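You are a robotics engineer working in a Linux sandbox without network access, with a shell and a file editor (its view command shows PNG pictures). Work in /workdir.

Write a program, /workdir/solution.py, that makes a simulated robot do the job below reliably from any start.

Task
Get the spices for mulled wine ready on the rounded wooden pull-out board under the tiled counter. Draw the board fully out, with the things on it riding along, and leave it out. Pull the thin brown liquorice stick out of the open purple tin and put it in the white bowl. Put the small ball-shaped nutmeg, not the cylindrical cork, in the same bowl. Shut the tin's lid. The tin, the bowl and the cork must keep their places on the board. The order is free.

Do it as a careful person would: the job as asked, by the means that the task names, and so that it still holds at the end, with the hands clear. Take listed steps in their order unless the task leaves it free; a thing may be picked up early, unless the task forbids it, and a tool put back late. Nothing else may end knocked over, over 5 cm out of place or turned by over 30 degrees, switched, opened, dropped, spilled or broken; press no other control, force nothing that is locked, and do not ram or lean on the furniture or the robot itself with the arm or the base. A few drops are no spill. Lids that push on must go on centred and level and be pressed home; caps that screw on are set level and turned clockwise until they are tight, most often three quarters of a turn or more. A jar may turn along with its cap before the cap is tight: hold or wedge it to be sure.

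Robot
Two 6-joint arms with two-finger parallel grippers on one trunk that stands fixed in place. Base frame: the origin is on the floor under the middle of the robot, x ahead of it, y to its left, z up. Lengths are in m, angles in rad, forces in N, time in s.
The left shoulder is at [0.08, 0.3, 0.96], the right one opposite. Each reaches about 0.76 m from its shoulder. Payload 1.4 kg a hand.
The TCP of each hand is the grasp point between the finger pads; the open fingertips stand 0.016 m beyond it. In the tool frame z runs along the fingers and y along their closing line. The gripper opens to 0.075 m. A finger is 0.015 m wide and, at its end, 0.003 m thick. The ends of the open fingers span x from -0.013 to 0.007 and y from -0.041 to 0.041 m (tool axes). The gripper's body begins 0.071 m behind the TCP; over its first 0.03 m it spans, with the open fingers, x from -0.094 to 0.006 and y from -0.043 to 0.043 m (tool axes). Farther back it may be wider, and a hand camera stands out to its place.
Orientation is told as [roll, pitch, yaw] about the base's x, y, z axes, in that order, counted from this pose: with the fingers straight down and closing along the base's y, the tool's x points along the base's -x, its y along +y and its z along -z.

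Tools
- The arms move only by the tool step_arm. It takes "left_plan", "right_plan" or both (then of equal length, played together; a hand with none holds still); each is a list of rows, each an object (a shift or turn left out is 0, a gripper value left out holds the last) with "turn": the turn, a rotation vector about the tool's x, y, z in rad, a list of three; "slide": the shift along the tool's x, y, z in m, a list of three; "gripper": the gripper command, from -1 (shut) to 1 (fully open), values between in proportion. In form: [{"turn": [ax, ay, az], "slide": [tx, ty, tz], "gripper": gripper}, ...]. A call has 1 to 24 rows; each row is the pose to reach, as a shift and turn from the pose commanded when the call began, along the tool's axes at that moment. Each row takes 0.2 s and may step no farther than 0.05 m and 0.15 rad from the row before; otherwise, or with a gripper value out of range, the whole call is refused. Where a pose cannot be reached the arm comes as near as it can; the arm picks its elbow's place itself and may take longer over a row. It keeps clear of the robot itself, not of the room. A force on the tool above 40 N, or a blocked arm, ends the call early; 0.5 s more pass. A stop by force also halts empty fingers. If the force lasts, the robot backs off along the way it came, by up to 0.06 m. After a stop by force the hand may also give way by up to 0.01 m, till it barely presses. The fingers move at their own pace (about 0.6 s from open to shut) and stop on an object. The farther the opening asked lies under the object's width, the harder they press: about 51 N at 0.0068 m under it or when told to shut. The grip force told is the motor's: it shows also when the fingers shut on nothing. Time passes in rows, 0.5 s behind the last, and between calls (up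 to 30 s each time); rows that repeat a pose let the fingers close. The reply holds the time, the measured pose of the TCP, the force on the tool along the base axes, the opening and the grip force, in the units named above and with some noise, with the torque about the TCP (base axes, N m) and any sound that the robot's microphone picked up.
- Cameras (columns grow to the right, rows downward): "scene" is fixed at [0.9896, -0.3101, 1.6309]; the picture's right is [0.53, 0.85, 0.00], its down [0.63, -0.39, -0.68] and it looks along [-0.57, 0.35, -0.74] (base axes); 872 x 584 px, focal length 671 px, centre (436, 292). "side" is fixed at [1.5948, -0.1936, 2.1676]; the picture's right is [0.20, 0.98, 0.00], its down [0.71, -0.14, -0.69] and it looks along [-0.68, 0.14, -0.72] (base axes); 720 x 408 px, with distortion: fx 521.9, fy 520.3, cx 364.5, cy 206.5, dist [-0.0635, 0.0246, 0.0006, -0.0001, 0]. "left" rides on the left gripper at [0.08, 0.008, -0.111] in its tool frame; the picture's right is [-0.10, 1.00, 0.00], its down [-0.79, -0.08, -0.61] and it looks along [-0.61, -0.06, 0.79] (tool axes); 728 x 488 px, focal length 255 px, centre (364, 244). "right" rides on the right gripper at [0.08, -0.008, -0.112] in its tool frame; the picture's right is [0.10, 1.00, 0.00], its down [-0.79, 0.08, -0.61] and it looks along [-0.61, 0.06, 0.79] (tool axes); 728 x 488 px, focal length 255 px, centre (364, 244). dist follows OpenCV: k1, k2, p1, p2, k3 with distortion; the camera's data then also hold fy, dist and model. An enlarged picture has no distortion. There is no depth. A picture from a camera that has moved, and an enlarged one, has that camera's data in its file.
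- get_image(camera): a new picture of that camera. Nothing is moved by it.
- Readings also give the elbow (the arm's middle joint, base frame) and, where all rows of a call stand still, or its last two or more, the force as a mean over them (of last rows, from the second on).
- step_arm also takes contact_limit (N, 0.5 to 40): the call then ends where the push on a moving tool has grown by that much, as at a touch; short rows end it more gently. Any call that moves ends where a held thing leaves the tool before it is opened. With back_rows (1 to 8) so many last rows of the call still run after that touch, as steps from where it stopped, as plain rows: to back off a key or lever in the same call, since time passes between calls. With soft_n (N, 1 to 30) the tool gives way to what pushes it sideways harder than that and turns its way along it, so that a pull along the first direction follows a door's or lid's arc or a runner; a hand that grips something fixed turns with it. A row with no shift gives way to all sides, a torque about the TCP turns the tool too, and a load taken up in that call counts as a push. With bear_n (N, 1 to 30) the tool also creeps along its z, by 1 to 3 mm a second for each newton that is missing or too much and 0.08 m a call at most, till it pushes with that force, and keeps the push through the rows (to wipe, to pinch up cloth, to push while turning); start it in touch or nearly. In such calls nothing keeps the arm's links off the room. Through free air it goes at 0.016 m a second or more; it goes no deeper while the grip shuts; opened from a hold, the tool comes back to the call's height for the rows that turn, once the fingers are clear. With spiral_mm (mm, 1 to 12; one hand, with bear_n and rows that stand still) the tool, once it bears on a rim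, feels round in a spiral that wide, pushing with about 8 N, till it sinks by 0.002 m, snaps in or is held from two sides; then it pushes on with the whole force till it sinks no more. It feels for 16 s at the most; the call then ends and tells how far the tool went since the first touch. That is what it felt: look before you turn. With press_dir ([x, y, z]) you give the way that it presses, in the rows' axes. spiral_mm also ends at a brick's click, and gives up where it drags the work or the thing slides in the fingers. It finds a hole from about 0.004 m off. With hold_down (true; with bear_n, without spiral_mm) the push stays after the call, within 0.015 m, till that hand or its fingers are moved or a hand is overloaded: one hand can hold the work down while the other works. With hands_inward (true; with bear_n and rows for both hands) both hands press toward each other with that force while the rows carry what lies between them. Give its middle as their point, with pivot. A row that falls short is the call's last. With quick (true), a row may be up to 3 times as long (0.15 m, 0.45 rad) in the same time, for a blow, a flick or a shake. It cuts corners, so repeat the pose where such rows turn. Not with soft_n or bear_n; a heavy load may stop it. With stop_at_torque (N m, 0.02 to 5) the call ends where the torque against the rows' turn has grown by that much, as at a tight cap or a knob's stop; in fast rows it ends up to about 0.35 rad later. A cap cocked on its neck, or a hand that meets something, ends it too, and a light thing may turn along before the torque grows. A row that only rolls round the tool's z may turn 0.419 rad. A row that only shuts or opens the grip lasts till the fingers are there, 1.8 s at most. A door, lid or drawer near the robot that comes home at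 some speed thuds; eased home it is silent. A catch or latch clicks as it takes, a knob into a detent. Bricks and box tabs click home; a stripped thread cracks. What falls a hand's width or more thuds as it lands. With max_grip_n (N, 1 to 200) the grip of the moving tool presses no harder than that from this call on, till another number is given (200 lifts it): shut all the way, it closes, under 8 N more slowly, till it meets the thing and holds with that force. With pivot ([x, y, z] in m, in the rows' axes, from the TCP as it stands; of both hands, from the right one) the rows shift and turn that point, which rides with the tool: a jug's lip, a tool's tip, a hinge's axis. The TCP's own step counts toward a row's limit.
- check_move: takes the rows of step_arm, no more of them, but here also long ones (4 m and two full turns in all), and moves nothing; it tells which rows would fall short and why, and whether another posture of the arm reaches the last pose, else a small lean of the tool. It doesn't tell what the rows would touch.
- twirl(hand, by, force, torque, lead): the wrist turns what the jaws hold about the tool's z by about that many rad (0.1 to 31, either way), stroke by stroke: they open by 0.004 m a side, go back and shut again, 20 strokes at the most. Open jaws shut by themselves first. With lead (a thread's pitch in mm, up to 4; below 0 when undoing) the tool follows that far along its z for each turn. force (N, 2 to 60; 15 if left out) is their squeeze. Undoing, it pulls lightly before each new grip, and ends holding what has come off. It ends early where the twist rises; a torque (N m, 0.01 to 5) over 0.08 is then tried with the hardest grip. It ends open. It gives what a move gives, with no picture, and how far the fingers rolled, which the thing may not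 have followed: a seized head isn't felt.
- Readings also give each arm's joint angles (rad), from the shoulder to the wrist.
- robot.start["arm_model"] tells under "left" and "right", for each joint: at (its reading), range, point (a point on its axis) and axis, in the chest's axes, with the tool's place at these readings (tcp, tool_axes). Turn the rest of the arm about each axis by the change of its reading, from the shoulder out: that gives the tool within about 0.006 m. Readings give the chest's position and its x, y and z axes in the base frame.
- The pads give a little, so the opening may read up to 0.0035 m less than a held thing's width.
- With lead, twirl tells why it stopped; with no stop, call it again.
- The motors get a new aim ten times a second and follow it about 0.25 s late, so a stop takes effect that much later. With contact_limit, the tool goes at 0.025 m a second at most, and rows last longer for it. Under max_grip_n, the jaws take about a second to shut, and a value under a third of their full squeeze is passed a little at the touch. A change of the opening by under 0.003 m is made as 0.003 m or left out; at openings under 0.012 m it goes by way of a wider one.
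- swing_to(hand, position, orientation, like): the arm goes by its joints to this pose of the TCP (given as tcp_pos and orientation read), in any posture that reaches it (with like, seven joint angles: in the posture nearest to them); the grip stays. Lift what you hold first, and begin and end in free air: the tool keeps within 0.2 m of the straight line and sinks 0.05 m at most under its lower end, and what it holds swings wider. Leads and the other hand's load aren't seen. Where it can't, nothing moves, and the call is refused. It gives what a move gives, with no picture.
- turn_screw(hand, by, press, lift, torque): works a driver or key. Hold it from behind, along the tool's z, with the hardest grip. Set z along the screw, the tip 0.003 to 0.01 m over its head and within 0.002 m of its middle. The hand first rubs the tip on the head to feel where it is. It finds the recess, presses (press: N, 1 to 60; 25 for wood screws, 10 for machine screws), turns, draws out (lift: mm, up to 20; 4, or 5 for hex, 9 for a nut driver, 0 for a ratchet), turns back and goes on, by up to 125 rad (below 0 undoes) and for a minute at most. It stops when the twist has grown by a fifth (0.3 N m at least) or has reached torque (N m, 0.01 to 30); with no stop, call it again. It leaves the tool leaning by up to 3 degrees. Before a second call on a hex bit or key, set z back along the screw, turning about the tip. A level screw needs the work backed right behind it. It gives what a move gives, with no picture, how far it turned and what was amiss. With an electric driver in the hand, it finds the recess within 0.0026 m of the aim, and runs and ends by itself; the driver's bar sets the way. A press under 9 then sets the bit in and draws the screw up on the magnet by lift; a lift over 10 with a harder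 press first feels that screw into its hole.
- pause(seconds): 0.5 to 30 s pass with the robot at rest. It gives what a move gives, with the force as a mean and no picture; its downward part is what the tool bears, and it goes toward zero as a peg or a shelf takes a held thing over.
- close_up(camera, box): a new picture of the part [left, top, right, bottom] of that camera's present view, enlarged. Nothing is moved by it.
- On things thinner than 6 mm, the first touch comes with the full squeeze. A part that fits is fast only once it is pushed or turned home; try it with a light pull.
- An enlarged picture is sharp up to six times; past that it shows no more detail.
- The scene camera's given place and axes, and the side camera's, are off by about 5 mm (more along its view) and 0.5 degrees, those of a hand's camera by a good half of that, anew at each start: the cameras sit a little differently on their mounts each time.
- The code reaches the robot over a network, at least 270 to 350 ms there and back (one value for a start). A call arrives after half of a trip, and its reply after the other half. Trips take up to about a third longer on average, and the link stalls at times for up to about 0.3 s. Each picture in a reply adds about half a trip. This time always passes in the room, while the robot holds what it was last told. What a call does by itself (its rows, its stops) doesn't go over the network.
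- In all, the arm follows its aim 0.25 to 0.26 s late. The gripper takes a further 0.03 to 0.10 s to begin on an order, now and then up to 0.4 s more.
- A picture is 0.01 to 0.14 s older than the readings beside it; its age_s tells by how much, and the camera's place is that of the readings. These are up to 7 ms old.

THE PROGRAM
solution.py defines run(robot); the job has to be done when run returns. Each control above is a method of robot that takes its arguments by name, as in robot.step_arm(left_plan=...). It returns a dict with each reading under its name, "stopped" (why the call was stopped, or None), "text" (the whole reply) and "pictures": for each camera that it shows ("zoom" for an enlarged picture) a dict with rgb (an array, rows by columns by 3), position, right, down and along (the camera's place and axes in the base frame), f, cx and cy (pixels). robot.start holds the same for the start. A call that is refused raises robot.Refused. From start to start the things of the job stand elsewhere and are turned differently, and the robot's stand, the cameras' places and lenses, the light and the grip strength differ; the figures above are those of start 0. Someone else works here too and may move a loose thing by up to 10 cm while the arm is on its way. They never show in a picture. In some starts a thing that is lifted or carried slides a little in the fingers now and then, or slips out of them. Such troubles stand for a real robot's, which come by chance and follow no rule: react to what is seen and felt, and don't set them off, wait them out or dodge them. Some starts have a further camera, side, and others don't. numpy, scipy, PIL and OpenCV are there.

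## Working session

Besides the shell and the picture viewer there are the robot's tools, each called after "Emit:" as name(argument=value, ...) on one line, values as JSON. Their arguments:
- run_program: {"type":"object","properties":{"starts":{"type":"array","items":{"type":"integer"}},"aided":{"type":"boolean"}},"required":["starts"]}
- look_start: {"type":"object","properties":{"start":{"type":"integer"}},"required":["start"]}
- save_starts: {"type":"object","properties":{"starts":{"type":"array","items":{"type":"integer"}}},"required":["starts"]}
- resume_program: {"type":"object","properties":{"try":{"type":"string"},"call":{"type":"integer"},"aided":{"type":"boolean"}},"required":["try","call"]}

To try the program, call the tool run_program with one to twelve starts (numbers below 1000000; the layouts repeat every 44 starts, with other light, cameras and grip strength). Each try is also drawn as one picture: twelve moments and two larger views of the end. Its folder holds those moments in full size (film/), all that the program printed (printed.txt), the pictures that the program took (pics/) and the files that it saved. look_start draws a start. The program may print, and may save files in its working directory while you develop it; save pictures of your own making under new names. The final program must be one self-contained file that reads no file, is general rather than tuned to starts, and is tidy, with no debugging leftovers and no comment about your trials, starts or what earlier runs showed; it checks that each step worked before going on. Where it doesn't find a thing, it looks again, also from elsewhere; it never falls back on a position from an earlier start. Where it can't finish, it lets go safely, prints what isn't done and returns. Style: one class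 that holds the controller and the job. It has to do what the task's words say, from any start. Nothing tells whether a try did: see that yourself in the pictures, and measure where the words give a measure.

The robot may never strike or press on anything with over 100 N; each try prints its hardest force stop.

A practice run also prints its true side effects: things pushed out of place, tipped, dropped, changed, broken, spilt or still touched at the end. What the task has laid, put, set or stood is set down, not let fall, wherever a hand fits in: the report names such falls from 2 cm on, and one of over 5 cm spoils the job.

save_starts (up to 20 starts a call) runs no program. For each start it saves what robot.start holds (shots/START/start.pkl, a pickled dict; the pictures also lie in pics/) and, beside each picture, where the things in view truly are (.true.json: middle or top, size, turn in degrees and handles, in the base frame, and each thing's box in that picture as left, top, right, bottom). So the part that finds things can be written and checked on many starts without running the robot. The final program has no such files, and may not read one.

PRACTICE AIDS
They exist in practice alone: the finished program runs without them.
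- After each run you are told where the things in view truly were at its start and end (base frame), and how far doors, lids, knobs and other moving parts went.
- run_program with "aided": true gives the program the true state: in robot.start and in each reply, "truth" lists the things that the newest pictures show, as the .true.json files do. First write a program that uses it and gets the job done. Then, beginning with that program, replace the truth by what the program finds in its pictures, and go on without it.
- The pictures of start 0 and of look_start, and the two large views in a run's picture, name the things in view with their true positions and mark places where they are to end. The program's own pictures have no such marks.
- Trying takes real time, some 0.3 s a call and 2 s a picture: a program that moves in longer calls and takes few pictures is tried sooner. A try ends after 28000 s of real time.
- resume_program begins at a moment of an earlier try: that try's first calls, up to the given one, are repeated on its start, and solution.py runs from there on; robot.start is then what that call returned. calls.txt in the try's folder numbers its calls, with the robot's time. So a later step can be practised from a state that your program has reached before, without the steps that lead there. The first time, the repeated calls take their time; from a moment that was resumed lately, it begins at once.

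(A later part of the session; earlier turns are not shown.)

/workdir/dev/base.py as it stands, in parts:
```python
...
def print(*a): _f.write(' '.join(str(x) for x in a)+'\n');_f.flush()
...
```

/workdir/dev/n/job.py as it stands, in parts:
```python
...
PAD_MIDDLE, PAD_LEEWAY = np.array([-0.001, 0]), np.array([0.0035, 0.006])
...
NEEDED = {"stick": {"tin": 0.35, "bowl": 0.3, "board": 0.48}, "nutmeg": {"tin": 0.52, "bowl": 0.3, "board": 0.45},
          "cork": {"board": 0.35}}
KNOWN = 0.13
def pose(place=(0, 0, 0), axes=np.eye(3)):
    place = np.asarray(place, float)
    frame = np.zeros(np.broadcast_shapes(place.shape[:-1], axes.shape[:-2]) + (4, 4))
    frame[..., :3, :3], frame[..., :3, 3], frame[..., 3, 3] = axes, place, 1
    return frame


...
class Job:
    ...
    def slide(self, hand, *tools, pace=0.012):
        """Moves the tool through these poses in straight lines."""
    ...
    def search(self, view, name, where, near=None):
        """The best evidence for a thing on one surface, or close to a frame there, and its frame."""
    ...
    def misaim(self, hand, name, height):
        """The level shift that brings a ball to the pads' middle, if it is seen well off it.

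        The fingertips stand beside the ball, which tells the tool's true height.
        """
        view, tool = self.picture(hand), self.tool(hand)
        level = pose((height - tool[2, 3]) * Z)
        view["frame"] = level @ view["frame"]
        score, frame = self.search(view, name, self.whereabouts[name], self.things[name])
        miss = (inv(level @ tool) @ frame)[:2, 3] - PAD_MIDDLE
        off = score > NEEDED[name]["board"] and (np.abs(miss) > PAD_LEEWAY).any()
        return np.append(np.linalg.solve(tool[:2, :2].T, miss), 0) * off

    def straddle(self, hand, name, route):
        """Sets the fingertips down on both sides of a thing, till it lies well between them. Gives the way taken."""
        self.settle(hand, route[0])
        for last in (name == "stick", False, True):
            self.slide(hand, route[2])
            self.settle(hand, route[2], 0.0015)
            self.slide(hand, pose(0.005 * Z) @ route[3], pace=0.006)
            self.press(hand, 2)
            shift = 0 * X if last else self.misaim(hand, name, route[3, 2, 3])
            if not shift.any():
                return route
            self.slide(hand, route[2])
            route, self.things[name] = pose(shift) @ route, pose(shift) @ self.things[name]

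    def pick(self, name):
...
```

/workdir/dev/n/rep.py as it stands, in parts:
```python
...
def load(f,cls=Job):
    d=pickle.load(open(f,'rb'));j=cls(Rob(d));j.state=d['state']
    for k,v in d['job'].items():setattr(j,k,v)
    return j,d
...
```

```bash
cd /workdir/runs; for r in 069_start15 069_start135 069_start323; do echo == $r; awk '$1>=135 && $1<=182' $r/log.txt | cut -c1-190 | grep -v 'plan \|travel'; done; awk '$1>=104 && $1<=125' 069_start323/log.txt | cut -c1-190
```

```text
== 069_start15
135 247.7   look#31 left 217/272 OK d [-0.2  1.9 -1.1] [0.4 0.1 0. ] err [-0.2  0.6  0.   2.2  0.7  0.2] [  9.5 -10.7   0.6]
135 247.7     rec nutmeg bowl nearn:0.60 tin:0.00 bow:0.60 boa:0.16 err [-4.  4.  5.] 
135 247.7  > locate stick
136 247.7   look#32 left 212/268 OK d [-0.1  0.1  0.1] [0. 0. 0.] err [-0.2  0.6  0.   2.3  0.7  0.3] [  9.4 -10.7   0.6]
136 247.7     rec stick NO nears:0.00  
140 259.2   look#33 scene 133/141 True dtin [-1.2 -1.3] off [ 2.9 -8.3]
140 259.2     rec stick board nears:0.56 tin:-0.00 bow:-0.03 boa:0.58 err [-1.  1.  0.] dyaw 2 
140 259.2  > pick stick
143 266.5   look#34 left 146/155 OK d [ 0.2  0.6 -0.3] [ 0.1 -0.   0.1] err [-0.2  0.6  0.1  2.3  0.8  0.3] [  9.8 -10.5   0.4]
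144 268.3   grip left 0.026 -> 0.0256 F [-4.1  3.  -2.2]
147 273.9   look#35 left 67/76 OK d [-0.6 -0.8  0.6] [-0.2 -0.1 -0.3] err [-0.2  0.5  0.3  2.1  0.5  0.1] [  9.6 -10.6   1. ]
147 273.9     rec stick board nears:0.60 tin:0.00 bow:0.06 boa:0.60 err [-4.  3.  0.] dyaw 1 
155 286.7   press 2 d [ 0.9 -0.3 -7.4] tips 799.0 F [-0.6  1.2  6.5]
156 288.6   grip left 0.000 -> 0.0000 F [1.2 1.3 3.7]
156 288.6   grasp miss [-1.4  0.1  2.4] [ 0.3 -0.5 -0.2]
156 288.6  PRINT the left hand doesn't hold the stick
156 288.6  > back_off
157 290.3   grip left 0.020 -> 0.0202 F [-0.6  0.2  0.7]
158 292.2  > locate stick
161 298.5   look#36 scene 132/141 True dtin [ 0. -0.] off [ 3.  -8.4]
161 298.5     rec stick NO tin:-0.01 bow:-0.03 boa:0.34  
162 298.5   look#37 side 141/152 True dtin [0. 0.] off [ 3.  -8.4]
162 298.5     rec stick board tin:0.00 bow:-0.04 boa:0.60 err [1. 4. 0.] dyaw 0 
162 298.5  > pick stick
165 307.1   look#38 left 142/153 OK d [ 0.6  1.1 -0.2] [-0.  -0.   0.2] err [-0.4  0.4  0.4  2.1  0.5  0.2] [  9.9 -10.6   1. ]
166 308.9   grip left 0.026 -> 0.0259 F [-2.4  2.  -0.8]
168 313.9   look#39 left 79/107 OK d [ 0.8 -0.8  0.2] [-0.1 -0.2 -0.1] err [-0.3  0.4  0.4  1.8  0.5  0.2] [ 10.1 -10.6   0.8]
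168 313.9     rec stick board nears:0.59 tin:0.00 bow:0.02 boa:0.59 err [-1.  5.  0.] dyaw -0 
175 325.4   press 2 d [ 0.4 -0.2 -8.1] tips 798.7 F [1.2 1.2 4.6]
176 327.3   grip left 0.000 -> 0.0094 F [-1.1  1.8  3.4]
176 327.3   grasp miss [-0.4  0.5  4. ] [ 0.2 -0.3 -0.1]
178 330.8  > put_down left
== 069_start135
135 236.3   look#29 right 156/210 OK d [-0.2  0.6 -0. ] [0.  0.1 0. ] err [-0.4  0.1  0.4  2.   0.2 -2.1] [ 6.4  7.2 -0.8]
135 236.3     rec stick NO nears:0.00  
139 246.0   look#30 scene 117/117 True dtin [-0.2 -0.2] off [-2.6  4.6]
139 246.0     rec stick board nears:0.60 tin:0.00 bow:-0.13 boa:0.60 err [-1.  1.  0.] dyaw -1 
139 246.0  > pick stick
143 254.4   look#31 right 173/174 OK d [-0.2  1.9  0.5] [ 0.4 -0.   0.2] err [-0.3  0.2  0.2  1.9 -0.1 -2. ] [ 5.8  7.3 -0.6]
144 256.1   grip right 0.026 -> 0.0260 F [-5.3 -4.2 -1.4]
149 264.9   look#32 right 147/162 OK d [-1.3 -0.4  0.1] [0.1 0.1 0. ] err [-0.3  0.1  0.6  1.7 -0.3 -1.9] [5.8 6.7 0.2]
149 264.9     rec stick board nears:0.60 tin:0.00 bow:0.00 boa:0.60 err [ 0. -3.  0.] dyaw 1 
155 274.9   press 2 d [ 1.1  0.5 -8.9] tips 799.8 F [1.2 2.5 4.4]
156 276.7   grip right 0.000 -> 0.0000 F [2.  2.5 5.5]
156 276.7   grasp miss [-0.3  2.   1. ] [-0.1 -0.5 -0.5]
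156 276.7  PRINT the right hand doesn't hold the stick
156 276.7  > back_off
157 278.0   grip right 0.020 -> 0.0201 F [-1.7 -0.5  2.5]
158 279.8  > locate stick
161 286.4   look#33 scene 117/117 True dtin [0.  0.1] off [-2.5  4.7]
161 286.4     rec stick NO tin:0.00 bow:-0.13 boa:0.34  
162 286.4   look#34 side 129/130 True dtin [0. 0.] off [-2.5  4.7]
162 286.4     rec stick board tin:0.00 bow:-0.07 boa:0.57 err [-2.  2.  0.] dyaw -1 
162 286.4  > pick stick
166 295.9   look#35 right 173/177 OK d [ 0.8 -0.2  0.1] [-0.  -0.2 -0.1] err [-0.3  0.1  0.7  1.5 -0.2 -2. ] [5.7 6.8 0.3]
167 297.8   grip right 0.026 -> 0.0260 F [-4.3 -3.3 -1.5]
170 304.2   look#36 right 151/153 OK d [-1.5  0.6  0.5] [0.3 0.3 0.1] err [-0.4 -0.1  0.9  1.7 -0.7 -2.1] [5.5 7.6 0.4]
170 304.2     rec stick board nears:0.60 tin:0.00 bow:0.00 boa:0.60 err [-2. -2.  0.] dyaw 0 
176 314.3   press 2 d [ 2.8  1.  -4.9] tips 798.2 F [2.2 1.9 5.4]
177 316.1   grip right 0.000 -> 0.0093 F [-3.8  0.   2.1]
177 316.1   grasp miss [0.1 1.7 2.4] [-0.4 -0.3  0. ]
179 319.6  > put_down right
== 069_start323
138 252.1   look#30 scene 153/200 True dtin [ 0.8 -0.2] off [-13.3   0.9]
139 252.1   look#31 left 155/196 OK d [-1.3  1.3 -0.5] [ 0.3  0.  -0.1] err [-0.1  0.6 -0.3  2.1 -0.1  0.1] [-4.6  2.7 -2. ]
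142 258.4   grip left 0.036 -> 0.0355 F [-7.1  5.3 -0.5]
143 260.4  > locate nutmeg
144 260.4   look#32 left 137/209 OK d [-0.1  0.1  0. ] [-0.1  0.1  0.2] err [-0.1  0.6 -0.3  2.2 -0.2  0.3] [-4.7  2.8 -2. ]
144 260.4     rec nutmeg bowl nearn:0.60 tin:0.00 bow:0.60 boa:0.16 err [-2.  1.  5.] 
144 260.4  > locate stick
145 260.4   look#33 left 142/209 OK d [0.  0.2 0.1] [-0.   0.   0.1] err [-0.1  0.6 -0.4  2.2 -0.2  0.4] [-4.7  2.9 -2. ]
145 260.4     rec stick NO nears:0.00  
149 271.4   look#34 scene 119/141 True dtin [-0.9  0.2] off [-14.1   1.1]
149 271.4     rec stick board nears:0.45 tin:0.00 bow:-0.04 boa:0.45 err [0. 2. 0.] dyaw 0 
149 271.4  > pick stick
152 278.9   look#35 left 128/150 OK d [-0.8  3.7 -2.4] [ 0.9  0.2 -0. ] err [-0.1  0.4  0.2  2.6  0.4  0.1] [-3.4  3.1 -2.6]
153 280.6   grip left 0.026 -> 0.0256 F [-3.4  2.5 -1.8]
156 287.9   look#36 left 70/78 OK d [ 0.7 -0.1 -0.3] [ 0.  -0.3 -0.2] err [-0.   0.4  0.2  2.4  0.5 -0.1] [-3.4  3.  -2.9]
156 287.9     rec stick board nears:0.60 tin:0.02 bow:0.00 boa:0.60 err [-1.  3.  0.] dyaw 0 
160 295.9   press 2 d [  0.1  -0.  -11.5] tips 796.3 F [-1.1  0.8  5.7]
161 297.9   grip left 0.000 -> 0.0000 F [-2.7  0.9  4.4]
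161 297.9   grasp miss [ 0.2 -0.1  4. ] [-0.2 -0.4 -0.4]
161 297.9  PRINT the left hand doesn't hold the stick
161 297.9  > back_off
162 299.7   grip left 0.020 -> 0.0198 F [-0.6 -0.4 -0.9]
163 301.6  > locate stick
167 310.6   look#37 scene 118/141 True dtin [ 0.3 -0.2] off [-13.8   0.9]
167 310.6     rec stick board tin:0.00 bow:-0.04 boa:0.60 err [ 1. -1.  0.] dyaw 1 
167 310.6  > pick stick
170 318.3   look#38 left 130/151 OK d [-0.4  0.2 -0.5] [ 0.   0.1 -0.2] err [-0.   0.3  0.2  2.5  0.4 -0.3] [-3.2  3.2 -3.2]
171 320.3   grip left 0.026 -> 0.0259 F [-2.5  1.7 -0.1]
174 327.5   look#39 left 31/60 NOMATCH d [0. 0. 0.] [ 0.  0. -0.] err [-0.   0.3  0.2  2.5  0.4 -0.3] [-3.2  3.2 -3.2]
174 327.5     rec stick board nears:0.60 tin:0.00 bow:0.00 boa:0.60 err [-1.  6.  0.] dyaw -0 
180 337.8   press 2 d [  1.6  -0.1 -11.2] tips 794.9 F [-1.4  1.5  5.1]
181 339.9   grip left 0.000 -> 0.0090 F [-2.   0.8  3.1]
181 339.9   grasp miss [3.6 1.5 6.1] [-0.6 -0.2  0. ]
105 186.5   !! right None ['heard: thud'] F [ 1.  -0.3  2.9]
105 186.5   press 3 d [ 7.7  5.3 -6.1] tips 869.8 F [ 1.  -0.3  2.9]
106 188.7  > shut_lid
110 197.1   lid#24 0 -0.0
110 197.1  > locate nutmeg
111 197.1   look#25 scene 117/141 True dtin [-0.2  0.3] off [-14.   1.]
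111 197.1     rec nutmeg board nearn:0.41 nearc:0.00 tin:0.02 boa:0.45 err [ 16. -14.   1.] 
111 197.1   WRONG nutmeg
111 197.1  > pick nutmeg
111 197.1   plan right nutmeg board 11 tilt 28
111 197.1   bowlplan right 15
111 197.1   plan left nutmeg board 11 tilt 28
111 197.1   bowlplan left 10
114 205.1   look#26 left 128/148 OK d [-1.6  1.6 -0.6] [ 0.3  0.4 -0.2] err [-0.1  0.5  0.6  2.1  0.1 -0.2] [-2.3  3.4 -0.5]
115 207.1   grip left 0.046 -> 0.0461 F [-3.9  2.6 -1.5]
115 207.1   plan left nutmeg board 11 tilt 28
115 207.1   bowlplan left 10
119 215.7   look#27 left 162/187 OK d [ 1.7 -5.4  1. ] [-1.1 -0.8  0.3] err [-0.1  0.4  0.3  1.4 -0.   0.2] [-3.1  2.7 -1.4]
119 215.7     rec nutmeg board nearn:0.60 nearc:0.04 tin:0.11 boa:0.60 nearc:0.05 err [-3. -6.  1.] 
119 215.7   plan left nutmeg board 12 tilt 21
119 215.7   bowlplan left 6
121 220.3   look#28 left 139/165 OK d [-1.4 -0.8  0.1] [-0.1  0.3  0.1] err [-0.1  0.4  0.2  1.6 -0.3  0.2] [-3.8  2.  -1.3]
121 220.3     rec nutmeg board nearn:0.53 nearc:0.00 tin:0.01 boa:0.54 nearc:0.00 err [-2. -7.  1.] 
```

```bash
cd /workdir/dev/n; OMP_NUM_THREADS=1 python3 - <<'E'
import glob,re,collections
rows=[]
for f in sorted(glob.glob('/workdir/runs/0[56]*/log.txt')):
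    n=int(f.split('/')[-2][:3])
    if n<52 or 66<=n<=68: continue
    L=open(f).read().split('\n');cur=None
    for l in L:
        t=l[10:].strip()
        if t.startswith('> pick'): cur=dict(run=f.split('/')[-2],name=t[7:],call=l[:3])
        elif cur and t.startswith('plan '):
            m=re.match(r'plan (\w+) \w+ (\w+) (\S+)(?: tilt (\d+))?',t);cur.update(where=m[2],tilt=m[4],merit=m[3])
        elif cur and t.startswith('press'):
            m=re.match(r'press (\d+) d \[(.*?)\] tips (\S+)',t);cur.update(tips=float(m[3]),dz=float(m[2].split()[-1]))
        elif cur and t.startswith('grip') and ' 0.000 ->' in t:
            cur.update(w=float(t.split()[4])*1e3,hand=t.split()[1]);
        elif cur and t.startswith('grasp miss') and 'w' in cur:
            cur['miss']=t[11:];rows.append(cur);cur=None
c=collections.Counter((r['name'],r['where'],r['w']>4) for r in rows);print(sorted(c.items()))
for r in rows:
    if r['w']<=4:print(r)
E
```

```text
[(('nutmeg', 'board', True), 67), (('stick', 'board', False), 11), (('stick', 'board', True), 90), (('stick', 'tin', True), 66)]
{'run': '052_start112', 'name': 'stick', 'call': '140', 'where': 'board', 'tilt': '14', 'merit': '14', 'tips': 797.8, 'dz': -13.3, 'w': 0.0, 'hand': 'left', 'miss': '[-1.  -2.9  2.4] [ 0.4 -0.5  0.2]'}
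{'run': '058_start81', 'name': 'stick', 'call': '134', 'where': 'board', 'tilt': '16', 'merit': '11', 'tips': 799.3, 'dz': -5.9, 'w': 0.0, 'hand': 'right', 'miss': '[0.6 0.9 3.4] [-0.2 -0.2  0. ]'}
{'run': '059_start114', 'name': 'stick', 'call': '138', 'where': 'board', 'tilt': '22', 'merit': '12', 'tips': 799.5, 'dz': -13.2, 'w': 0.0, 'hand': 'right', 'miss': '[-3.4 -1.7  4.6] [ 0.6 -0.9 -0.2]'}
{'run': '059_start123', 'name': 'stick', 'call': '135', 'where': 'board', 'tilt': '28', 'merit': '-9', 'tips': 799.3, 'dz': -1.9, 'w': 0.0, 'hand': 'left', 'miss': '[-0.3  1.8 -0.6] [-0.5  0.  -0.1]'}
{'run': '059_start129', 'name': 'stick', 'call': '164', 'where': 'board', 'tilt': '14', 'merit': '13', 'tips': 801.9, 'dz': -3.5, 'w': 0.0, 'hand': 'right', 'miss': '[ 0.2  3.4 -2. ] [-0.4 -0.1  0.4]'}
{'run': '060_start130', 'name': 'stick', 'call': '141', 'where': 'board', 'tilt': '14', 'merit': '14', 'tips': 796.7, 'dz': -9.9, 'w': 0.0, 'hand': 'right', 'miss': '[ 1.4 -2.6  3. ] [0.3 0.1 0.5]'}
{'run': '061_start149', 'name': 'stick', 'call': '166', 'where': 'board', 'tilt': '22', 'merit': '11', 'tips': 797.4, 'dz': -6.9, 'w': 0.0, 'hand': 'right', 'miss': '[-1.5  0.4  5.8] [ 0.1 -0.5 -0.2]'}
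{'run': '061_start167', 'name': 'stick', 'call': '138', 'where': 'board', 'tilt': '34', 'merit': '10', 'tips': 797.5, 'dz': -10.2, 'w': 0.0, 'hand': 'left', 'miss': '[-0.4 -1.5  3.2] [ 0.1 -0.6  0.1]'}
{'run': '069_start135', 'name': 'stick', 'call': '139', 'where': 'board', 'tilt': '34', 'merit': '10', 'tips': 799.8, 'dz': -8.9, 'w': 0.0, 'hand': 'right', 'miss': '[-0.3  2.   1. ] [-0.1 -0.5 -0.5]'}
{'run': '069_start15', 'name': 'stick', 'call': '140', 'where': 'board', 'tilt': '34', 'merit': '10', 'tips': 799.0, 'dz': -7.4, 'w': 0.0, 'hand': 'left', 'miss': '[-1.4  0.1  2.4] [ 0.3 -0.5 -0.2]'}
{'run': '069_start323', 'name': 'stick', 'call': '149', 'where': 'board', 'tilt': '34', 'merit': '10', 'tips': 796.3, 'dz': -11.5, 'w': 0.0, 'hand': 'left', 'miss': '[ 0.2 -0.1  4. ] [-0.2 -0.4 -0.4]'}
```

```bash
cd /workdir/dev/n; cat rep.py; OMP_NUM_THREADS=1 python3 - <<'E'
import glob,re,pickle,numpy as np
np.set_printoptions(precision=1,suppress=True)
for run in '052_start112 058_start81 059_start114 059_start123 059_start129 060_start130 061_start149 061_start167 069_start135 069_start15 069_start323'.split():
    L=open('/workdir/runs/%s/log.txt'%run).read().split('\n')
    i=next(k for k,l in enumerate(L) if "doesn't hold the stick" in l)
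    b=[int(re.search(r'look#(\d+)',l)[1]) for l in L[:i] if 'look#' in l][-1]
    o=[]
    for v in (b-1,b,b+1,b+2):
        d=pickle.load(open('/workdir/runs/%s/v%03d.pkl'%(run,v),'rb'));t=d['T']['liquorice root']
        o.append('%s%s %.0f'%(np.array(t['centre'])*1e3,'' if 'liquorice root' in d['fresh'] else '?',t['yaw']))
    print(run,b,*o)
E
```

```text
# replay helpers
from job import *
import job,pickle,sys,glob,copy
from core import mont
np.set_printoptions(precision=1,suppress=True,linewidth=220)
class Rob:
    Refused=KeyError
    def __init__(s,d):
        s.start=copy.deepcopy(d['start'])
        for c,p in s.start['pictures'].items(): p['rgb']=np.zeros(p['rgb'],np.uint8)
        s.pic=dict(d['pic'],rgb=cv2.imdecode(d['pic']['rgb'],1))
    def get_image(s,camera):return dict(pictures={camera:s.pic})
    def close_up(s,camera,box):return dict(pictures=dict(zoom=s.pic))
def load(f,cls=Job):
    d=pickle.load(open(f,'rb'));j=cls(Rob(d));j.state=d['state']
    for k,v in d['job'].items():setattr(j,k,v)
    return j,d
def wire(im,v,parts,c=(0,255,0)):
    for p in parts:
        p=p[(p-v['frame'][:3,3])@v['frame'][:3,2]>.005]
        if len(p)>2:cv2.polylines(im,[cv2.convexHull(np.round(project(v,p)).astype(np.int32))],True,c,1)
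    return im
def bgr(p):return np.ascontiguousarray(p['rgb'][...,::-1]).copy()
052_start112 28 [506. 186. 805.] 27 [506. 186. 805.] 27 [545. 219. 805.] 27 [545. 219. 805.] 27
058_start81 28 [533. -58. 805.] -41 [533. -58. 805.] -41 [633. -47. 805.] -51 [633. -47. 805.] -51
059_start114 30 [461.  87. 805.] -93 [461.  87. 805.] -93 [468. 168. 805.] -93 [468. 168. 805.] -93
059_start123 33 [550. -22. 805.] -54 [550. -22. 805.] -54 [566. -74. 805.] -54 [566. -74. 805.] -54
059_start129 35 [468. -62. 805.] -61 [468. -62. 805.] -61 [450.   9. 805.] -61 [450.   9. 805.] -61
060_start130 32 [ 328. -132.  805.] -44 [ 328. -132.  805.] -44 [ 361. -193.  805.] -44 [ 361. -193.  805.] -44
061_start149 39 [428. 113. 805.] -107 [428. 113. 805.] -107 [488. 179. 805.] -108 [488. 179. 805.] -108
061_start167 31 [524. 177. 805.] -45 [524. 177. 805.] -45 [546. 109. 805.] -45 [546. 109. 805.] -45
069_start135 32 [507. -99. 805.] -45 [507. -99. 805.] -45 [ 574. -127.  805.] -45 [ 574. -127.  805.] -45
069_start15 35 [442. 168. 805.] -48 [442. 168. 805.] -48 [488. 103. 805.] -48 [488. 103. 805.] -48
069_start323 36 [417. 171. 805.] -104 [417. 171. 805.] -104 [491. 211. 805.] -97 [491. 211. 805.] -97
```

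```bash
cd /workdir/dev/n; python3 - <<'E'
s=open('job.py').read()
s=s.replace('''            self.slide(hand, route[2])
            route, self.things[name] = pose(shift) @ route, pose(shift) @ self.things[name]
''','''            route, self.things[name] = pose(shift) @ route, pose(shift) @ self.things[name]
''')
s=s.replace('''        off = score > NEEDED[name]["board"] and (np.abs(miss) > PAD_LEEWAY).any()
''','''        off = score > NEEDED[name]["board"] - KNOWN and (np.abs(miss) > PAD_LEEWAY).any()
''')
open('job.py','w').write(s)
E
diff job_v16.py job.py; cp job.py job_v17.py
```

```text
32a33
> PAD_MIDDLE, PAD_LEEWAY = np.array([-0.001, 0]), np.array([0.0035, 0.006])
1059a1061,1086
>     def misaim(self, hand, name, height):
>         """The level shift that brings a ball to the pads' middle, if it is seen well off it.
> 
>         The fingertips stand beside the ball, which tells the tool's true height.
>         """
>         view, tool = self.picture(hand), self.tool(hand)
>         level = pose((height - tool[2, 3]) * Z)
>         view["frame"] = level @ view["frame"]
>         score, frame = self.search(view, name, self.whereabouts[name], self.things[name])
>         miss = (inv(level @ tool) @ frame)[:2, 3] - PAD_MIDDLE
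>         off = score > NEEDED[name]["board"] - KNOWN and (np.abs(miss) > PAD_LEEWAY).any()
>         return np.append(np.linalg.solve(tool[:2, :2].T, miss), 0) * off
> 
>     def straddle(self, hand, name, route):
>         """Sets the fingertips down on both sides of a thing, till it lies well between them. Gives the way taken."""
>         self.settle(hand, route[0])
>         for last in (name == "stick", False, True):
>             self.slide(hand, route[2])
>             self.settle(hand, route[2], 0.0015)
>             self.slide(hand, pose(0.005 * Z) @ route[3], pace=0.006)
>             self.press(hand, 2)
>             shift = 0 * X if last else self.misaim(hand, name, route[3, 2, 3])
>             if not shift.any():
>                 return route
>             route, self.things[name] = pose(shift) @ route, pose(shift) @ self.things[name]
> 
1061c1088
<         """Sets the fingertips of the better hand down on both sides of a thing, grips it and lifts it."""
---
>         """Grips a thing with the better hand and lifts it."""
1069,1074c1096
<         route = self.hover(hand, name)
<         self.settle(hand, route[0])
<         self.slide(hand, route[2])
<         self.settle(hand, route[2], 0.0015)
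<         self.slide(hand, pose(0.005 * Z) @ route[3], pace=0.006)
<         self.press(hand, 2)
---
>         route = self.straddle(hand, name, self.hover(hand, name))
```

Emit:
run_program(starts=[24,25,26,28,30,33,35,37,39,41,42,43], aided=true)

```text
start 24: the program ran to its end; ended at 373 s after 212 calls; force stops 0; side effects: none; picture: runs/070_start24/film.png
truly, at the start (base frame, m): pull-out board middle [0.834, 0.179, 0.786], slid to 0.05 (shut 0.0, open 0.2); liquorice root middle [0.59, 0.139, 0.809], turned -45.0 degrees; soup bowl middle [0.658, -0.054, 0.83], turned 37.0 degrees; nutmeg middle [0.534, 0.082, 0.809], turned -97.0 degrees; sweet tin lid middle [0.538, 0.087, 0.918], turned to 110.0 degrees (shut 0.0, open 110.0); sweet tin middle [0.593, 0.142, 0.832], turned 135.0 degrees
truly, at the end (base frame, m): pull-out board middle [0.728, 0.073, 0.786], slid to 0.1999 (shut 0.0, open 0.2); liquorice root middle [0.555, -0.149, 0.82], turned -15.0 degrees; soup bowl middle [0.552, -0.16, 0.83], turned 37.0 degrees; nutmeg middle [0.555, -0.166, 0.813], turned 132.0 degrees; sweet tin lid middle [0.492, 0.037, 0.868], turned to -0.0 degrees (shut 0.0, open 110.0); spark button middle [0.226, 0.841, 0.916], slid to -0.0 (shut 0.0, open 0.004)
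truly, parts that move: pull-out board slides from 0 (shut) to 200 (open) mm: 50 at the start, 50 to 200 on the way, 199.9 at the end; sweet tin lid turns from 0 (shut) to 110 (open) degrees: 110 at the start, -0 to 110 on the way, -0 at the end; spark button slides from 0 (shut) to 4 (open) mm: -0 at the start, -0 to -0 on the way, -0 at the end
the right hand doesn't hold the nutmeg
Done.

start 25: the program ran to its end; ended at 260 s after 147 calls; force stops 0; side effects: none; picture: runs/070_start25/film.png
truly, at the start (base frame, m): pull-out board middle [0.869, 0.215, 0.786], slid to 0.05 (shut 0.0, open 0.2); liquorice root middle [0.6, 0.199, 0.809], turned -45.0 degrees; soup bowl middle [0.659, 0.007, 0.83], turned -52.0 degrees; nutmeg middle [0.557, 0.113, 0.809], turned 119.0 degrees; sweet tin lid middle [0.548, 0.148, 0.918], turned to 110.0 degrees (shut 0.0, open 110.0); sweet tin middle [0.603, 0.203, 0.832], turned 135.0 degrees
truly, at the end (base frame, m): pull-out board middle [0.763, 0.109, 0.786], slid to 0.2 (shut 0.0, open 0.2); liquorice root middle [0.558, -0.101, 0.816], turned -12.0 degrees; soup bowl middle [0.553, -0.099, 0.83], turned -52.0 degrees; nutmeg middle [0.551, -0.08, 0.813], turned 103.0 degrees; sweet tin lid middle [0.498, 0.097, 0.868], turned to -0.0 degrees (shut 0.0, open 110.0); sweet tin middle [0.498, 0.097, 0.832], turned 135.0 degrees
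truly, parts that move: pull-out board slides from 0 (shut) to 200 (open) mm: 50 at the start, 50 to 200 on the way, 200 at the end; sweet tin lid turns from 0 (shut) to 110 (open) degrees: 110 at the start, -0 to 110 on the way, -0 at the end
Done.

start 26: the program ran to its end; ended at 356 s after 203 calls; force stops 0; side effects: none; picture: runs/070_start26/film.png
truly, at the start (base frame, m): pull-out board middle [0.869, 0.215, 0.786], slid to 0.05 (shut 0.0, open 0.2); liquorice root middle [0.681, 0.118, 0.809], turned -45.0 degrees; soup bowl middle [0.72, -0.041, 0.83], turned -45.0 degrees; nutmeg middle [0.591, 0.064, 0.809], turned -132.0 degrees; sweet tin lid middle [0.63, 0.067, 0.918], turned to 110.0 degrees (shut 0.0, open 110.0); sweet tin middle [0.684, 0.122, 0.832], turned 135.0 degrees
truly, at the end (base frame, m): pull-out board middle [0.763, 0.109, 0.786], slid to 0.1998 (shut 0.0, open 0.2); liquorice root middle [0.608, -0.141, 0.816], turned -97.0 degrees; soup bowl middle [0.614, -0.147, 0.83], turned -45.0 degrees; nutmeg middle [0.63, -0.132, 0.813], turned -155.0 degrees; sweet tin lid middle [0.58, 0.016, 0.868], turned to -0.0 degrees (shut 0.0, open 110.0); spark button middle [0.262, 0.877, 0.916], slid to -0.0 (shut 0.0, open 0.004)
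truly, parts that move: pull-out board slides from 0 (shut) to 200 (open) mm: 50 at the start, 50 to 200 on the way, 199.8 at the end; sweet tin lid turns from 0 (shut) to 110 (open) degrees: 110 at the start, -0 to 110 on the way, -0 at the end; spark button slides from 0 (shut) to 4 (open) mm: -0 at the start, -0 to -0 on the way, -0 at the end
the right hand doesn't hold the stick
Done.

start 28: the program ran to its end; ended at 249 s after 151 calls; force stops 0; side effects: none; picture: runs/070_start28/film.png
truly, at the start (base frame, m): pull-out board middle [0.799, 0.215, 0.786], slid to 0.05 (shut 0.0, open 0.2); liquorice root middle [0.54, 0.188, 0.809], turned -45.0 degrees; soup bowl middle [0.579, 0.029, 0.83], turned -45.0 degrees; nutmeg middle [0.485, 0.136, 0.809], turned 132.0 degrees; sweet tin lid middle [0.489, 0.137, 0.918], turned to 110.0 degrees (shut 0.0, open 110.0); sweet tin middle [0.544, 0.192, 0.832], turned 135.0 degrees; cork middle [0.735, 0.029, 0.821], turned -45.0 degrees
truly, at the end (base frame, m): pull-out board middle [0.693, 0.109, 0.786], slid to 0.2 (shut 0.0, open 0.2); liquorice root middle [0.469, -0.073, 0.816], turned -15.0 degrees; soup bowl middle [0.473, -0.076, 0.83], turned -45.0 degrees; nutmeg middle [0.471, -0.097, 0.813], turned 93.0 degrees; sweet tin lid middle [0.442, 0.085, 0.868], turned to -0.0 degrees (shut 0.0, open 110.0); sweet tin middle [0.441, 0.085, 0.832], turned 135.0 degrees
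truly, parts that move: pull-out board slides from 0 (shut) to 200 (open) mm: 50 at the start, 50 to 200 on the way, 200 at the end; sweet tin lid turns from 0 (shut) to 110 (open) degrees: 110 at the start, -0 to 110 on the way, -0 at the end
Done.

start 30: the program ran to its end; ended at 351 s after 202 calls; force stops 0; side effects: none; picture: runs/070_start30/film.png
truly, at the start (base frame, m): pull-out board middle [0.869, 0.215, 0.786], slid to 0.05 (shut 0.0, open 0.2); liquorice root middle [0.599, 0.2, 0.809], turned -45.0 degrees; soup bowl middle [0.669, 0.014, 0.83], turned -55.0 degrees; nutmeg middle [0.57, 0.089, 0.809], turned 72.0 degrees; sweet tin lid middle [0.548, 0.149, 0.918], turned to 110.0 degrees (shut 0.0, open 110.0); sweet tin middle [0.602, 0.204, 0.832], turned 135.0 degrees
truly, at the end (base frame, m): pull-out board middle [0.763, 0.109, 0.786], slid to 0.1999 (shut 0.0, open 0.2); liquorice root middle [0.577, -0.082, 0.819], turned -25.0 degrees; soup bowl middle [0.566, -0.089, 0.83], turned -60.0 degrees; nutmeg middle [0.562, -0.094, 0.813], turned 54.0 degrees; sweet tin lid middle [0.499, 0.099, 0.868], turned to -0.0 degrees (shut 0.0, open 110.0); sweet tin middle [0.499, 0.098, 0.832], turned 135.0 degrees; spark button middle [0.262, 0.877, 0.916], slid to -0.0 (shut 0.0, open 0.004)
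truly, parts that move: pull-out board slides from 0 (shut) to 200 (open) mm: 50 at the start, 50 to 200 on the way, 199.9 at the end; sweet tin lid turns from 0 (shut) to 110 (open) degrees: 110 at the start, -0 to 110 on the way, -0 at the end; spark button slides from 0 (shut) to 4 (open) mm: -0 at the start, -0 to -0 on the way, -0 at the end
the left hand doesn't hold the stick
Done.

start 33: the program ran to its end; ended at 324 s after 184 calls; force stops 0; side effects: none; picture: runs/070_start33/film.png
truly, at the start (base frame, m): pull-out board middle [0.869, 0.215, 0.786], slid to 0.05 (shut 0.0, open 0.2); liquorice root middle [0.69, 0.109, 0.809], turned -45.0 degrees; soup bowl middle [0.729, -0.05, 0.83], turned -45.0 degrees; nutmeg middle [0.588, 0.174, 0.809], turned -61.0 degrees; sweet tin lid middle [0.639, 0.058, 0.918], turned to 110.0 degrees (shut 0.0, open 110.0); sweet tin middle [0.694, 0.112, 0.832], turned 135.0 degrees
truly, at the end (base frame, m): pull-out board middle [0.763, 0.109, 0.786], slid to 0.1999 (shut 0.0, open 0.2); liquorice root middle [0.625, -0.149, 0.818], turned -150.0 degrees; soup bowl middle [0.623, -0.156, 0.83], turned -45.0 degrees; nutmeg middle [0.643, -0.162, 0.813], turned -63.0 degrees; sweet tin lid middle [0.593, 0.005, 0.868], turned to -0.0 degrees (shut 0.0, open 110.0); spark button middle [0.262, 0.877, 0.916], slid to -0.0 (shut 0.0, open 0.004)
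truly, parts that move: pull-out board slides from 0 (shut) to 200 (open) mm: 50 at the start, 50 to 200 on the way, 199.9 at the end; sweet tin lid turns from 0 (shut) to 110 (open) degrees: 110 at the start, -0 to 110 on the way, -0 at the end; spark button slides from 0 (shut) to 4 (open) mm: -0 at the start, -0 to -0 on the way, -0 at the end
Done.

start 35: the program ran to its end; ended at 271 s after 160 calls; force stops 0; side effects: none; picture: runs/070_start35/film.png
truly, at the start (base frame, m): pull-out board middle [0.834, 0.179, 0.786], slid to 0.05 (shut 0.0, open 0.2); liquorice root middle [0.552, 0.176, 0.809], turned -45.0 degrees; soup bowl middle [0.593, -0.019, 0.83], turned 39.0 degrees; nutmeg middle [0.51, 0.073, 0.809], turned -135.0 degrees; sweet tin lid middle [0.501, 0.125, 0.918], turned to 110.0 degrees (shut 0.0, open 110.0); sweet tin middle [0.556, 0.18, 0.832], turned 135.0 degrees
truly, at the end (base frame, m): pull-out board middle [0.728, 0.073, 0.786], slid to 0.1999 (shut 0.0, open 0.2); liquorice root middle [0.475, -0.131, 0.819], turned -45.0 degrees; soup bowl middle [0.486, -0.126, 0.83], turned 40.0 degrees; nutmeg middle [0.476, -0.103, 0.813], turned -169.0 degrees; sweet tin lid middle [0.453, 0.074, 0.868], turned to -0.0 degrees (shut 0.0, open 110.0); sweet tin middle [0.453, 0.073, 0.832], turned 135.0 degrees
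truly, parts that move: pull-out board slides from 0 (shut) to 200 (open) mm: 50 at the start, 50 to 200 on the way, 199.9 at the end; sweet tin lid turns from 0 (shut) to 110 (open) degrees: 110 at the start, -0 to 110 on the way, -0 at the end; spark button slides from 0 (shut) to 4 (open) mm: -0 at the start, -0 to -0 on the way, -0 at the end
Done.

start 37: the program ran to its end; ended at 279 s after 151 calls; force stops 0; side effects: none; picture: runs/070_start37/film.png
truly, at the start (base frame, m): pull-out board middle [0.799, 0.144, 0.786], slid to 0.05 (shut 0.0, open 0.2); liquorice root middle [0.526, 0.132, 0.809], turned -45.0 degrees; soup bowl middle [0.623, -0.104, 0.83], turned -45.0 degrees; nutmeg middle [0.479, 0.038, 0.809], turned 23.0 degrees; sweet tin lid middle [0.475, 0.08, 0.918], turned to 110.0 degrees (shut 0.0, open 110.0); sweet tin middle [0.53, 0.135, 0.832], turned 135.0 degrees; cork middle [0.721, -0.028, 0.821], turned -45.0 degrees
truly, at the end (base frame, m): pull-out board middle [0.693, 0.038, 0.786], slid to 0.1999 (shut 0.0, open 0.2); liquorice root middle [0.516, -0.209, 0.817], turned -44.0 degrees; soup bowl middle [0.517, -0.21, 0.83], turned -45.0 degrees; nutmeg middle [0.504, -0.225, 0.813], turned 9.0 degrees; sweet tin lid middle [0.426, 0.031, 0.868], turned to -0.0 degrees (shut 0.0, open 110.0); spark button middle [0.191, 0.806, 0.916], slid to -0.0 (shut 0.0, open 0.004); sweet tin middle [0.426, 0.031, 0.832], turned 135.0 degrees
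truly, parts that move: pull-out board slides from 0 (shut) to 200 (open) mm: 50 at the start, 50 to 200 on the way, 199.9 at the end; sweet tin lid turns from 0 (shut) to 110 (open) degrees: 110 at the start, -0 to 110 on the way, -0 at the end; spark button slides from 0 (shut) to 4 (open) mm: -0 at the start, -0 to -0 on the way, -0 at the end
Done.

start 39: the program ran to its end; ended at 248 s after 148 calls; force stops 0; side effects: none; picture: runs/070_start39/film.png
truly, at the start (base frame, m): pull-out board middle [0.834, 0.179, 0.786], slid to 0.05 (shut 0.0, open 0.2); liquorice root middle [0.644, 0.149, 0.809], turned -45.0 degrees; soup bowl middle [0.62, -0.047, 0.83], turned -63.0 degrees; nutmeg middle [0.504, 0.117, 0.809], turned 120.0 degrees; sweet tin lid middle [0.593, 0.098, 0.918], turned to 110.0 degrees (shut 0.0, open 110.0); sweet tin middle [0.648, 0.153, 0.832], turned 135.0 degrees
truly, at the end (base frame, m): pull-out board middle [0.728, 0.073, 0.786], slid to 0.1999 (shut 0.0, open 0.2); liquorice root middle [0.51, -0.151, 0.816], turned -21.0 degrees; soup bowl middle [0.514, -0.153, 0.83], turned -63.0 degrees; nutmeg middle [0.507, -0.168, 0.813], turned 106.0 degrees; sweet tin lid middle [0.545, 0.048, 0.868], turned to -0.0 degrees (shut 0.0, open 110.0); spark button middle [0.226, 0.841, 0.916], slid to -0.0 (shut 0.0, open 0.004)
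truly, parts that move: pull-out board slides from 0 (shut) to 200 (open) mm: 50 at the start, 50 to 200 on the way, 199.9 at the end; sweet tin lid turns from 0 (shut) to 110 (open) degrees: 110 at the start, -0 to 110 on the way, -0 at the end; spark button slides from 0 (shut) to 4 (open) mm: -0 at the start, -0 to -0 on the way, -0 at the end
Done.

start 41: the program ran to its end; ended at 302 s after 174 calls; force stops 0; side effects: none; picture: runs/070_start41/film.png
truly, at the start (base frame, m): pull-out board middle [0.869, 0.215, 0.786], slid to 0.05 (shut 0.0, open 0.2); liquorice root middle [0.585, 0.214, 0.809], turned -45.0 degrees; soup bowl middle [0.692, -0.001, 0.83], turned 140.0 degrees; nutmeg middle [0.525, 0.134, 0.809], turned -62.0 degrees; sweet tin lid middle [0.533, 0.163, 0.918], turned to 110.0 degrees (shut 0.0, open 110.0); sweet tin middle [0.588, 0.218, 0.832], turned 135.0 degrees
truly, at the end (base frame, m): pull-out board middle [0.763, 0.109, 0.786], slid to 0.1999 (shut 0.0, open 0.2); liquorice root middle [0.581, -0.107, 0.817], turned -30.0 degrees; soup bowl middle [0.586, -0.107, 0.83], turned 140.0 degrees; nutmeg middle [0.603, -0.097, 0.813], turned -80.0 degrees; sweet tin lid middle [0.488, 0.114, 0.868], turned to -0.0 degrees (shut 0.0, open 110.0); sweet tin middle [0.487, 0.114, 0.832], turned 135.0 degrees
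truly, parts that move: pull-out board slides from 0 (shut) to 200 (open) mm: 50 at the start, 50 to 200 on the way, 199.9 at the end; sweet tin lid turns from 0 (shut) to 110 (open) degrees: 110 at the start, -0 to 110 on the way, -0 at the end; spark button slides from 0 (shut) to 4 (open) mm: -0 at the start, -0 to -0 on the way, -0 at the end
Done.

start 42: the program ran to its end; ended at 251 s after 148 calls; force stops 0; side effects: none; picture: runs/070_start42/film.png
truly, at the start (base frame, m): pull-out board middle [0.693, 0.179, 0.786], slid to 0.05 (shut 0.0, open 0.2); liquorice root middle [0.512, 0.158, 0.809], turned -45.0 degrees; soup bowl middle [0.564, -0.057, 0.83], turned -135.0 degrees; nutmeg middle [0.436, 0.06, 0.809], turned 31.0 degrees; sweet tin lid middle [0.461, 0.107, 0.918], turned to 110.0 degrees (shut 0.0, open 110.0); sweet tin middle [0.515, 0.162, 0.832], turned 135.0 degrees; cork middle [0.706, -0.001, 0.821], turned -45.0 degrees
truly, at the end (base frame, m): pull-out board middle [0.587, 0.073, 0.786], slid to 0.2 (shut 0.0, open 0.2); liquorice root middle [0.454, -0.167, 0.818], turned -61.0 degrees; soup bowl middle [0.458, -0.163, 0.83], turned -135.0 degrees; nutmeg middle [0.467, -0.157, 0.814], turned 77.0 degrees; sweet tin lid middle [0.41, 0.056, 0.868], turned to -0.0 degrees (shut 0.0, open 110.0); sweet tin middle [0.41, 0.056, 0.832], turned 135.0 degrees
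truly, parts that move: pull-out board slides from 0 (shut) to 200 (open) mm: 50 at the start, 50 to 200 on the way, 200 at the end; sweet tin lid turns from 0 (shut) to 110 (open) degrees: 110 at the start, -0 to 110 on the way, -0 at the end
Done.

start 43: the program ran to its end; ended at 389 s after 231 calls; force stops 0; side effects: none; picture: runs/070_start43/film.png
truly, at the start (base frame, m): pull-out board middle [0.799, 0.144, 0.786], slid to 0.05 (shut 0.0, open 0.2); liquorice root middle [0.528, 0.13, 0.809], turned -45.0 degrees; soup bowl middle [0.611, -0.075, 0.83], turned -44.0 degrees; nutmeg middle [0.479, 0.064, 0.809], turned -141.0 degrees; sweet tin lid middle [0.476, 0.079, 0.918], turned to 110.0 degrees (shut 0.0, open 110.0); sweet tin middle [0.531, 0.134, 0.832], turned 135.0 degrees; cork middle [0.722, -0.029, 0.821], turned -45.0 degrees
truly, at the end (base frame, m): pull-out board middle [0.693, 0.038, 0.786], slid to 0.1997 (shut 0.0, open 0.2); liquorice root middle [0.503, -0.181, 0.817], turned -9.0 degrees; soup bowl middle [0.505, -0.181, 0.83], turned -44.0 degrees; nutmeg middle [0.507, -0.159, 0.813], turned -150.0 degrees; sweet tin lid middle [0.428, 0.03, 0.868], turned to -0.0 degrees (shut 0.0, open 110.0); spark button middle [0.191, 0.806, 0.916], slid to -0.0 (shut 0.0, open 0.004); small burner knob middle [0.259, 0.874, 0.917], turned to 0.0 degrees (shut 0.0, open 160.0)
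truly, parts that move: pull-out board slides from 0 (shut) to 200 (open) mm: 50 at the start, 50 to 200 on the way, 199.7 at the end; sweet tin lid turns from 0 (shut) to 110 (open) degrees: 110 at the start, -0 to 110 on the way, -0 at the end; spark button slides from 0 (shut) to 4 (open) mm: -0 at the start, -0 to -0 on the way, -0 at the end; small burner knob turns from 0 (shut) to 160 (open) degrees: 0 at the start, 0 to 0 on the way, 0 at the end
the right hand doesn't hold the nutmeg
the right hand doesn't hold the nutmeg
Done.
```

```bash
cd /workdir/dev/n; python3 lg.py '070_*' | cut -c1-420; awk '$1>=115 && $1<=175' /workdir/runs/070_start43/log.txt | cut -c1-170 | grep -v 'plan \|travel'
```

```text
070_start24 366.5 R28 | sti p2(802.0,dz-6.8) L9 relay11 lid110/110.0 R0 thud p3(873.7,dz-2.2) lid0/-0.0 | nut p2(800.0,dz-9.7) <#26 0.48 x4.7 y-2.9 t21 !> p2(799.8,dz-16.7) <#27 0.45 x4.3 y2.1 t23 !> p2(800.4,dz-17.4) **134 !! right stopped in row 1 (right hand): the held thing left ** R0 **135 the right hand doesn't hold the nutmeg** no-nut@140 | nut p2(801.2,dz-4.8) <#33 0.29 x2.6 y-0.3 t35> R23 no-sti@172 | sti p2
070_start25 253.7 R30 | sti p2(803.3,dz-7.) L9 lid110/110.0 R0 thud p3(872.7,dz-2.4) lid0/-0.0 | nut p2(797.7,dz-12.5) <#25 0.59 x0.6 y0.2 t22> R23 **136 WRONG nutmeg** lid0/-0.0 **147 Done.**
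070_start26 349.7 R30 | sti p2(803.0,dz-8.8) L9 relay17 lid110/110.0 R0 thud p3(873.6,dz-2.) lid0/-0.0 | nut p2(802.3,dz-11.1) <#26 0.60 x4. y1.5 t22 !> p2(802.0,dz-13.) <#27 0.60 x-0.1 y3.8 t22> R19 | sti p2(801.4,dz-0.8) R0 **157 the right hand doesn't hold the stick** | sti p2(800.8,dz-3.7) R9 lid0/-0.0 **203 Done.**
070_start28 243.3 no-nut@10 R30 | sti p2(804.2,dz-4.9) L9 lid110/110.0 R0 thud p3(871.6,dz-1.4) lid0/-0.0 | nut p2(797.6,dz-6.2) <#27 0.39 x1.5 y0.9 t28> R23 lid0/-0.0 **151 Done.**
070_start30 344.7 no-nut@9 no-nut@10 no-nut@18 R30 | sti p2(800.0,dz-12.2) L9 relay10 lid110/110.0 R0 thud p3(872.1,dz-1.6) lid0/-0.0 no-nut@111 | nut p2(797.9,dz-9.) <#29 0.60 x0.3 y-0.7 t29> R21 no-sti@142 | sti p2(798.1,dz-5.3) L0 **160 the left hand doesn't hold the stick** | sti p2(799.0,dz-7.) L9 lid0/-0.0 **202 Done.**
070_start33 317.7 no-nut@10 R30 | sti p2(805.0,dz-1.9) L9 relay15 lid110/110.0 R0 thud p3(876.2,dz-0.7) lid0/-0.0 | nut p2(801.9,dz-2.2) <#28 0.30 x5.4 y-0.8 t34> R24 no-sti@141 | sti p2(802.7,dz-2.1) R9 lid0/-0.0 **184 Done.**
070_start35 265.3 R30 | sti p2(804.0,dz-4.5) L9 lid110/110.0 R0 thud p3(871.8,dz-2.1) lid0/-0.0 | nut nomatch@115 p2(800.5,dz-1.5) <#27 0.57 x-4.9 y1.6 t28 !> p2(799.8,dz-18.) <#28 0.58 x-0.1 y-2.4 t29> R21 lid0/-0.0 **160 Done.**
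070_start37 266.9 R28 | sti p2(803.6,dz-12.4) R9 lid110/110.0 R0 thud p3(873.1,dz-1.2) lid0/-0.0 | nut p2(800.5,dz-4.) <#25 0.60 x0.4 y1.5 t21> R22 lid0/-0.0 **151 Done.**
070_start39 242.1 R30 | sti p2(806.8,dz-1.3) L9 no-sti@87 lid110/110.0 R0 p3(869.7,dz-2.8) lid0/-0.0 | nut p2(799.3,dz-7.2) <#26 0.60 x-2.1 y-2.3 t21> R24 lid0/-0.0 **148 Done.**
070_start41 295.0 R29 | sti p2(799.6,dz-11.) L9 relay10 lid110/110.0 R0 thud p3(871.1,dz-1.2) lid0/-0.0 | nut p2(800.8,dz-4.5) <#25 0.60 x0. y1.1 t21> R22 no-sti@130 | sti p2(795.7,dz-10.6) L9 nomatch@158 nomatch@163 no-sti@163 lid0/-0.0 **174 Done.**
070_start42 245.2 R31 | sti p2(799.8,dz-11.6) R9 lid110/110.0 R0 p3(870.3,dz-5.5) lid0/-0.0 | nut p2(797.1,dz-7.2) <#24 0.60 x-4.6 y-3.7 t21 !> p2(796.8,dz-16.5) <#25 0.60 x2.5 y-2.4 t22> R19 lid0/-0.0 **148 Done.**
070_start43 383.1 R30 | sti p2(801.3,dz-10.2) R9 lid110/110.0 R0 thud p3(871.3,dz-2.4) lid0/-0.0 | nut p2(800.8,dz-4.3) <#25 0.43 x3.4 y4.4 t29 !> p2(801.0,dz-13.2) <#26 0.41 x14. y-0.2 t30 !> p2(801.5,dz-14.1) R0 **139 the right hand doesn't hold the nutmeg** | nut p2(801.5,dz-2.5) <#30 0.40 x12.1 y-5.3 t29 !> p2(801.8,dz-11.2) <#31 0.35 x6.9 y4.9 t30 !> p2(801.6,dz-11.2) R0 **173 the right hand doesn't hold the nut
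115 199.0   look#23 right 180/184 OK d [-2.6 -0.5 -0.3] [-0.3  0.3  0.6] err [-1.2  1.3 -0.7 -1.3 -0.1  0.7] [ 2.  -2.9  8.3]
116 201.1   grip right 0.046 -> 0.0462 F [-2.7 -3.2 -0.9]
119 206.5   look#24 right 155/159 OK d [-0.9 -1.5  0.2] [-0.4 -0.3  0.3] err [-1.   1.1 -0.2 -1.7  0.3  0.4] [ 2.3 -3.6 10. ]
119 206.5     rec nutmeg board nearn:0.60 nearc:0.00 tin:0.10 boa:0.60 nearc:0.00 err [-1. -5.  1.] 
125 216.6   press 2 d [ 2.   2.  -4.3] tips 800.8 F [-0.2 -0.6  5.1]
126 216.6   AIM#25 right nearn:0.43 [3.4 4.4 4.4] shift [-6.6 -0.4] tilt 29
131 225.0   press 2 d [  1.    1.2 -13.2] tips 801.0 F [ 0.3 -0.2  3.7]
132 225.0   AIM#26 right nearn:0.41 [14.  -0.2 -1.6] shift [-12.1 -12.3] tilt 30
138 234.4   press 2 d [  1.3   1.1 -14.1] tips 801.5 F [-1.  -0.1  4.8]
139 237.3   grip right 0.000 -> 0.0000 F [-1.8 -1.4  4.5]
139 237.3   grasp miss [10.9  4.9 -6.7] [-0.1 -2.6 -0.1]
139 237.3  PRINT the right hand doesn't hold the nutmeg
139 237.3  > back_off
140 238.6   grip right 0.020 -> 0.0200 F [-1.2 -1.1  4.2]
141 240.4  > locate nutmeg
144 246.8   look#27 scene 102/151 True dtin [-0.1 -0.2] off [ 15.3 -13.7]
144 246.8     rec nutmeg board tin:0.01 boa:0.60 nearc:0.25 err [ 5. -3.  1.] 
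144 246.8  > pick nutmeg
149 256.6   look#28 right 177/183 OK d [-0.2  0.8 -0.1] [ 0.3  0.2 -0.3] err [-1.   1.1 -0.  -1.9  0.1  0.8] [ 2.5 -3.8 10.2]
150 258.4   grip right 0.046 -> 0.0460 F [-2.  -2.2 -0.8]
152 262.7   look#29 right 159/179 OK d [-0.1 -0.6  0.1] [-0.2 -0.2  0.3] err [-0.9  1.   0.1 -1.9  0.2  0.5] [ 2.7 -4.  10.6]
152 262.7     rec nutmeg board nearn:0.60 nearc:0.00 tin:0.11 boa:0.60 nearc:0.00 err [-3. -4.  1.] 
158 272.3   press 2 d [ 2.6  2.1 -2.5] tips 801.5 F [-1.1 -0.8  5.1]
159 272.3   AIM#30 right nearn:0.40 [12.1 -5.3 -0.3] shift [ -6.8 -14.3] tilt 29
165 282.0   press 2 d [  2.5   2.2 -11.2] tips 801.8 F [-0.4 -1.5  5.5]
166 282.0   AIM#31 right nearn:0.35 [6.9 4.9 2.3] shift [-9.9 -3. ] tilt 30
172 291.6   press 2 d [  1.8   1.2 -11.2] tips 801.6 F [-1.1 -1.1  5.4]
173 294.5   grip right 0.000 -> 0.0000 F [-3.  -2.2  5.5]
173 294.5   grasp miss [13.  -0.4 -8.7] [-0.1 -2.5 -0.3]
173 294.5  PRINT the right hand doesn't hold the nutmeg
173 294.5  > back_off
174 295.7   grip right 0.020 -> 0.0200 F [-2.  -1.4  4.1]
175 297.5  > locate nutmeg
```

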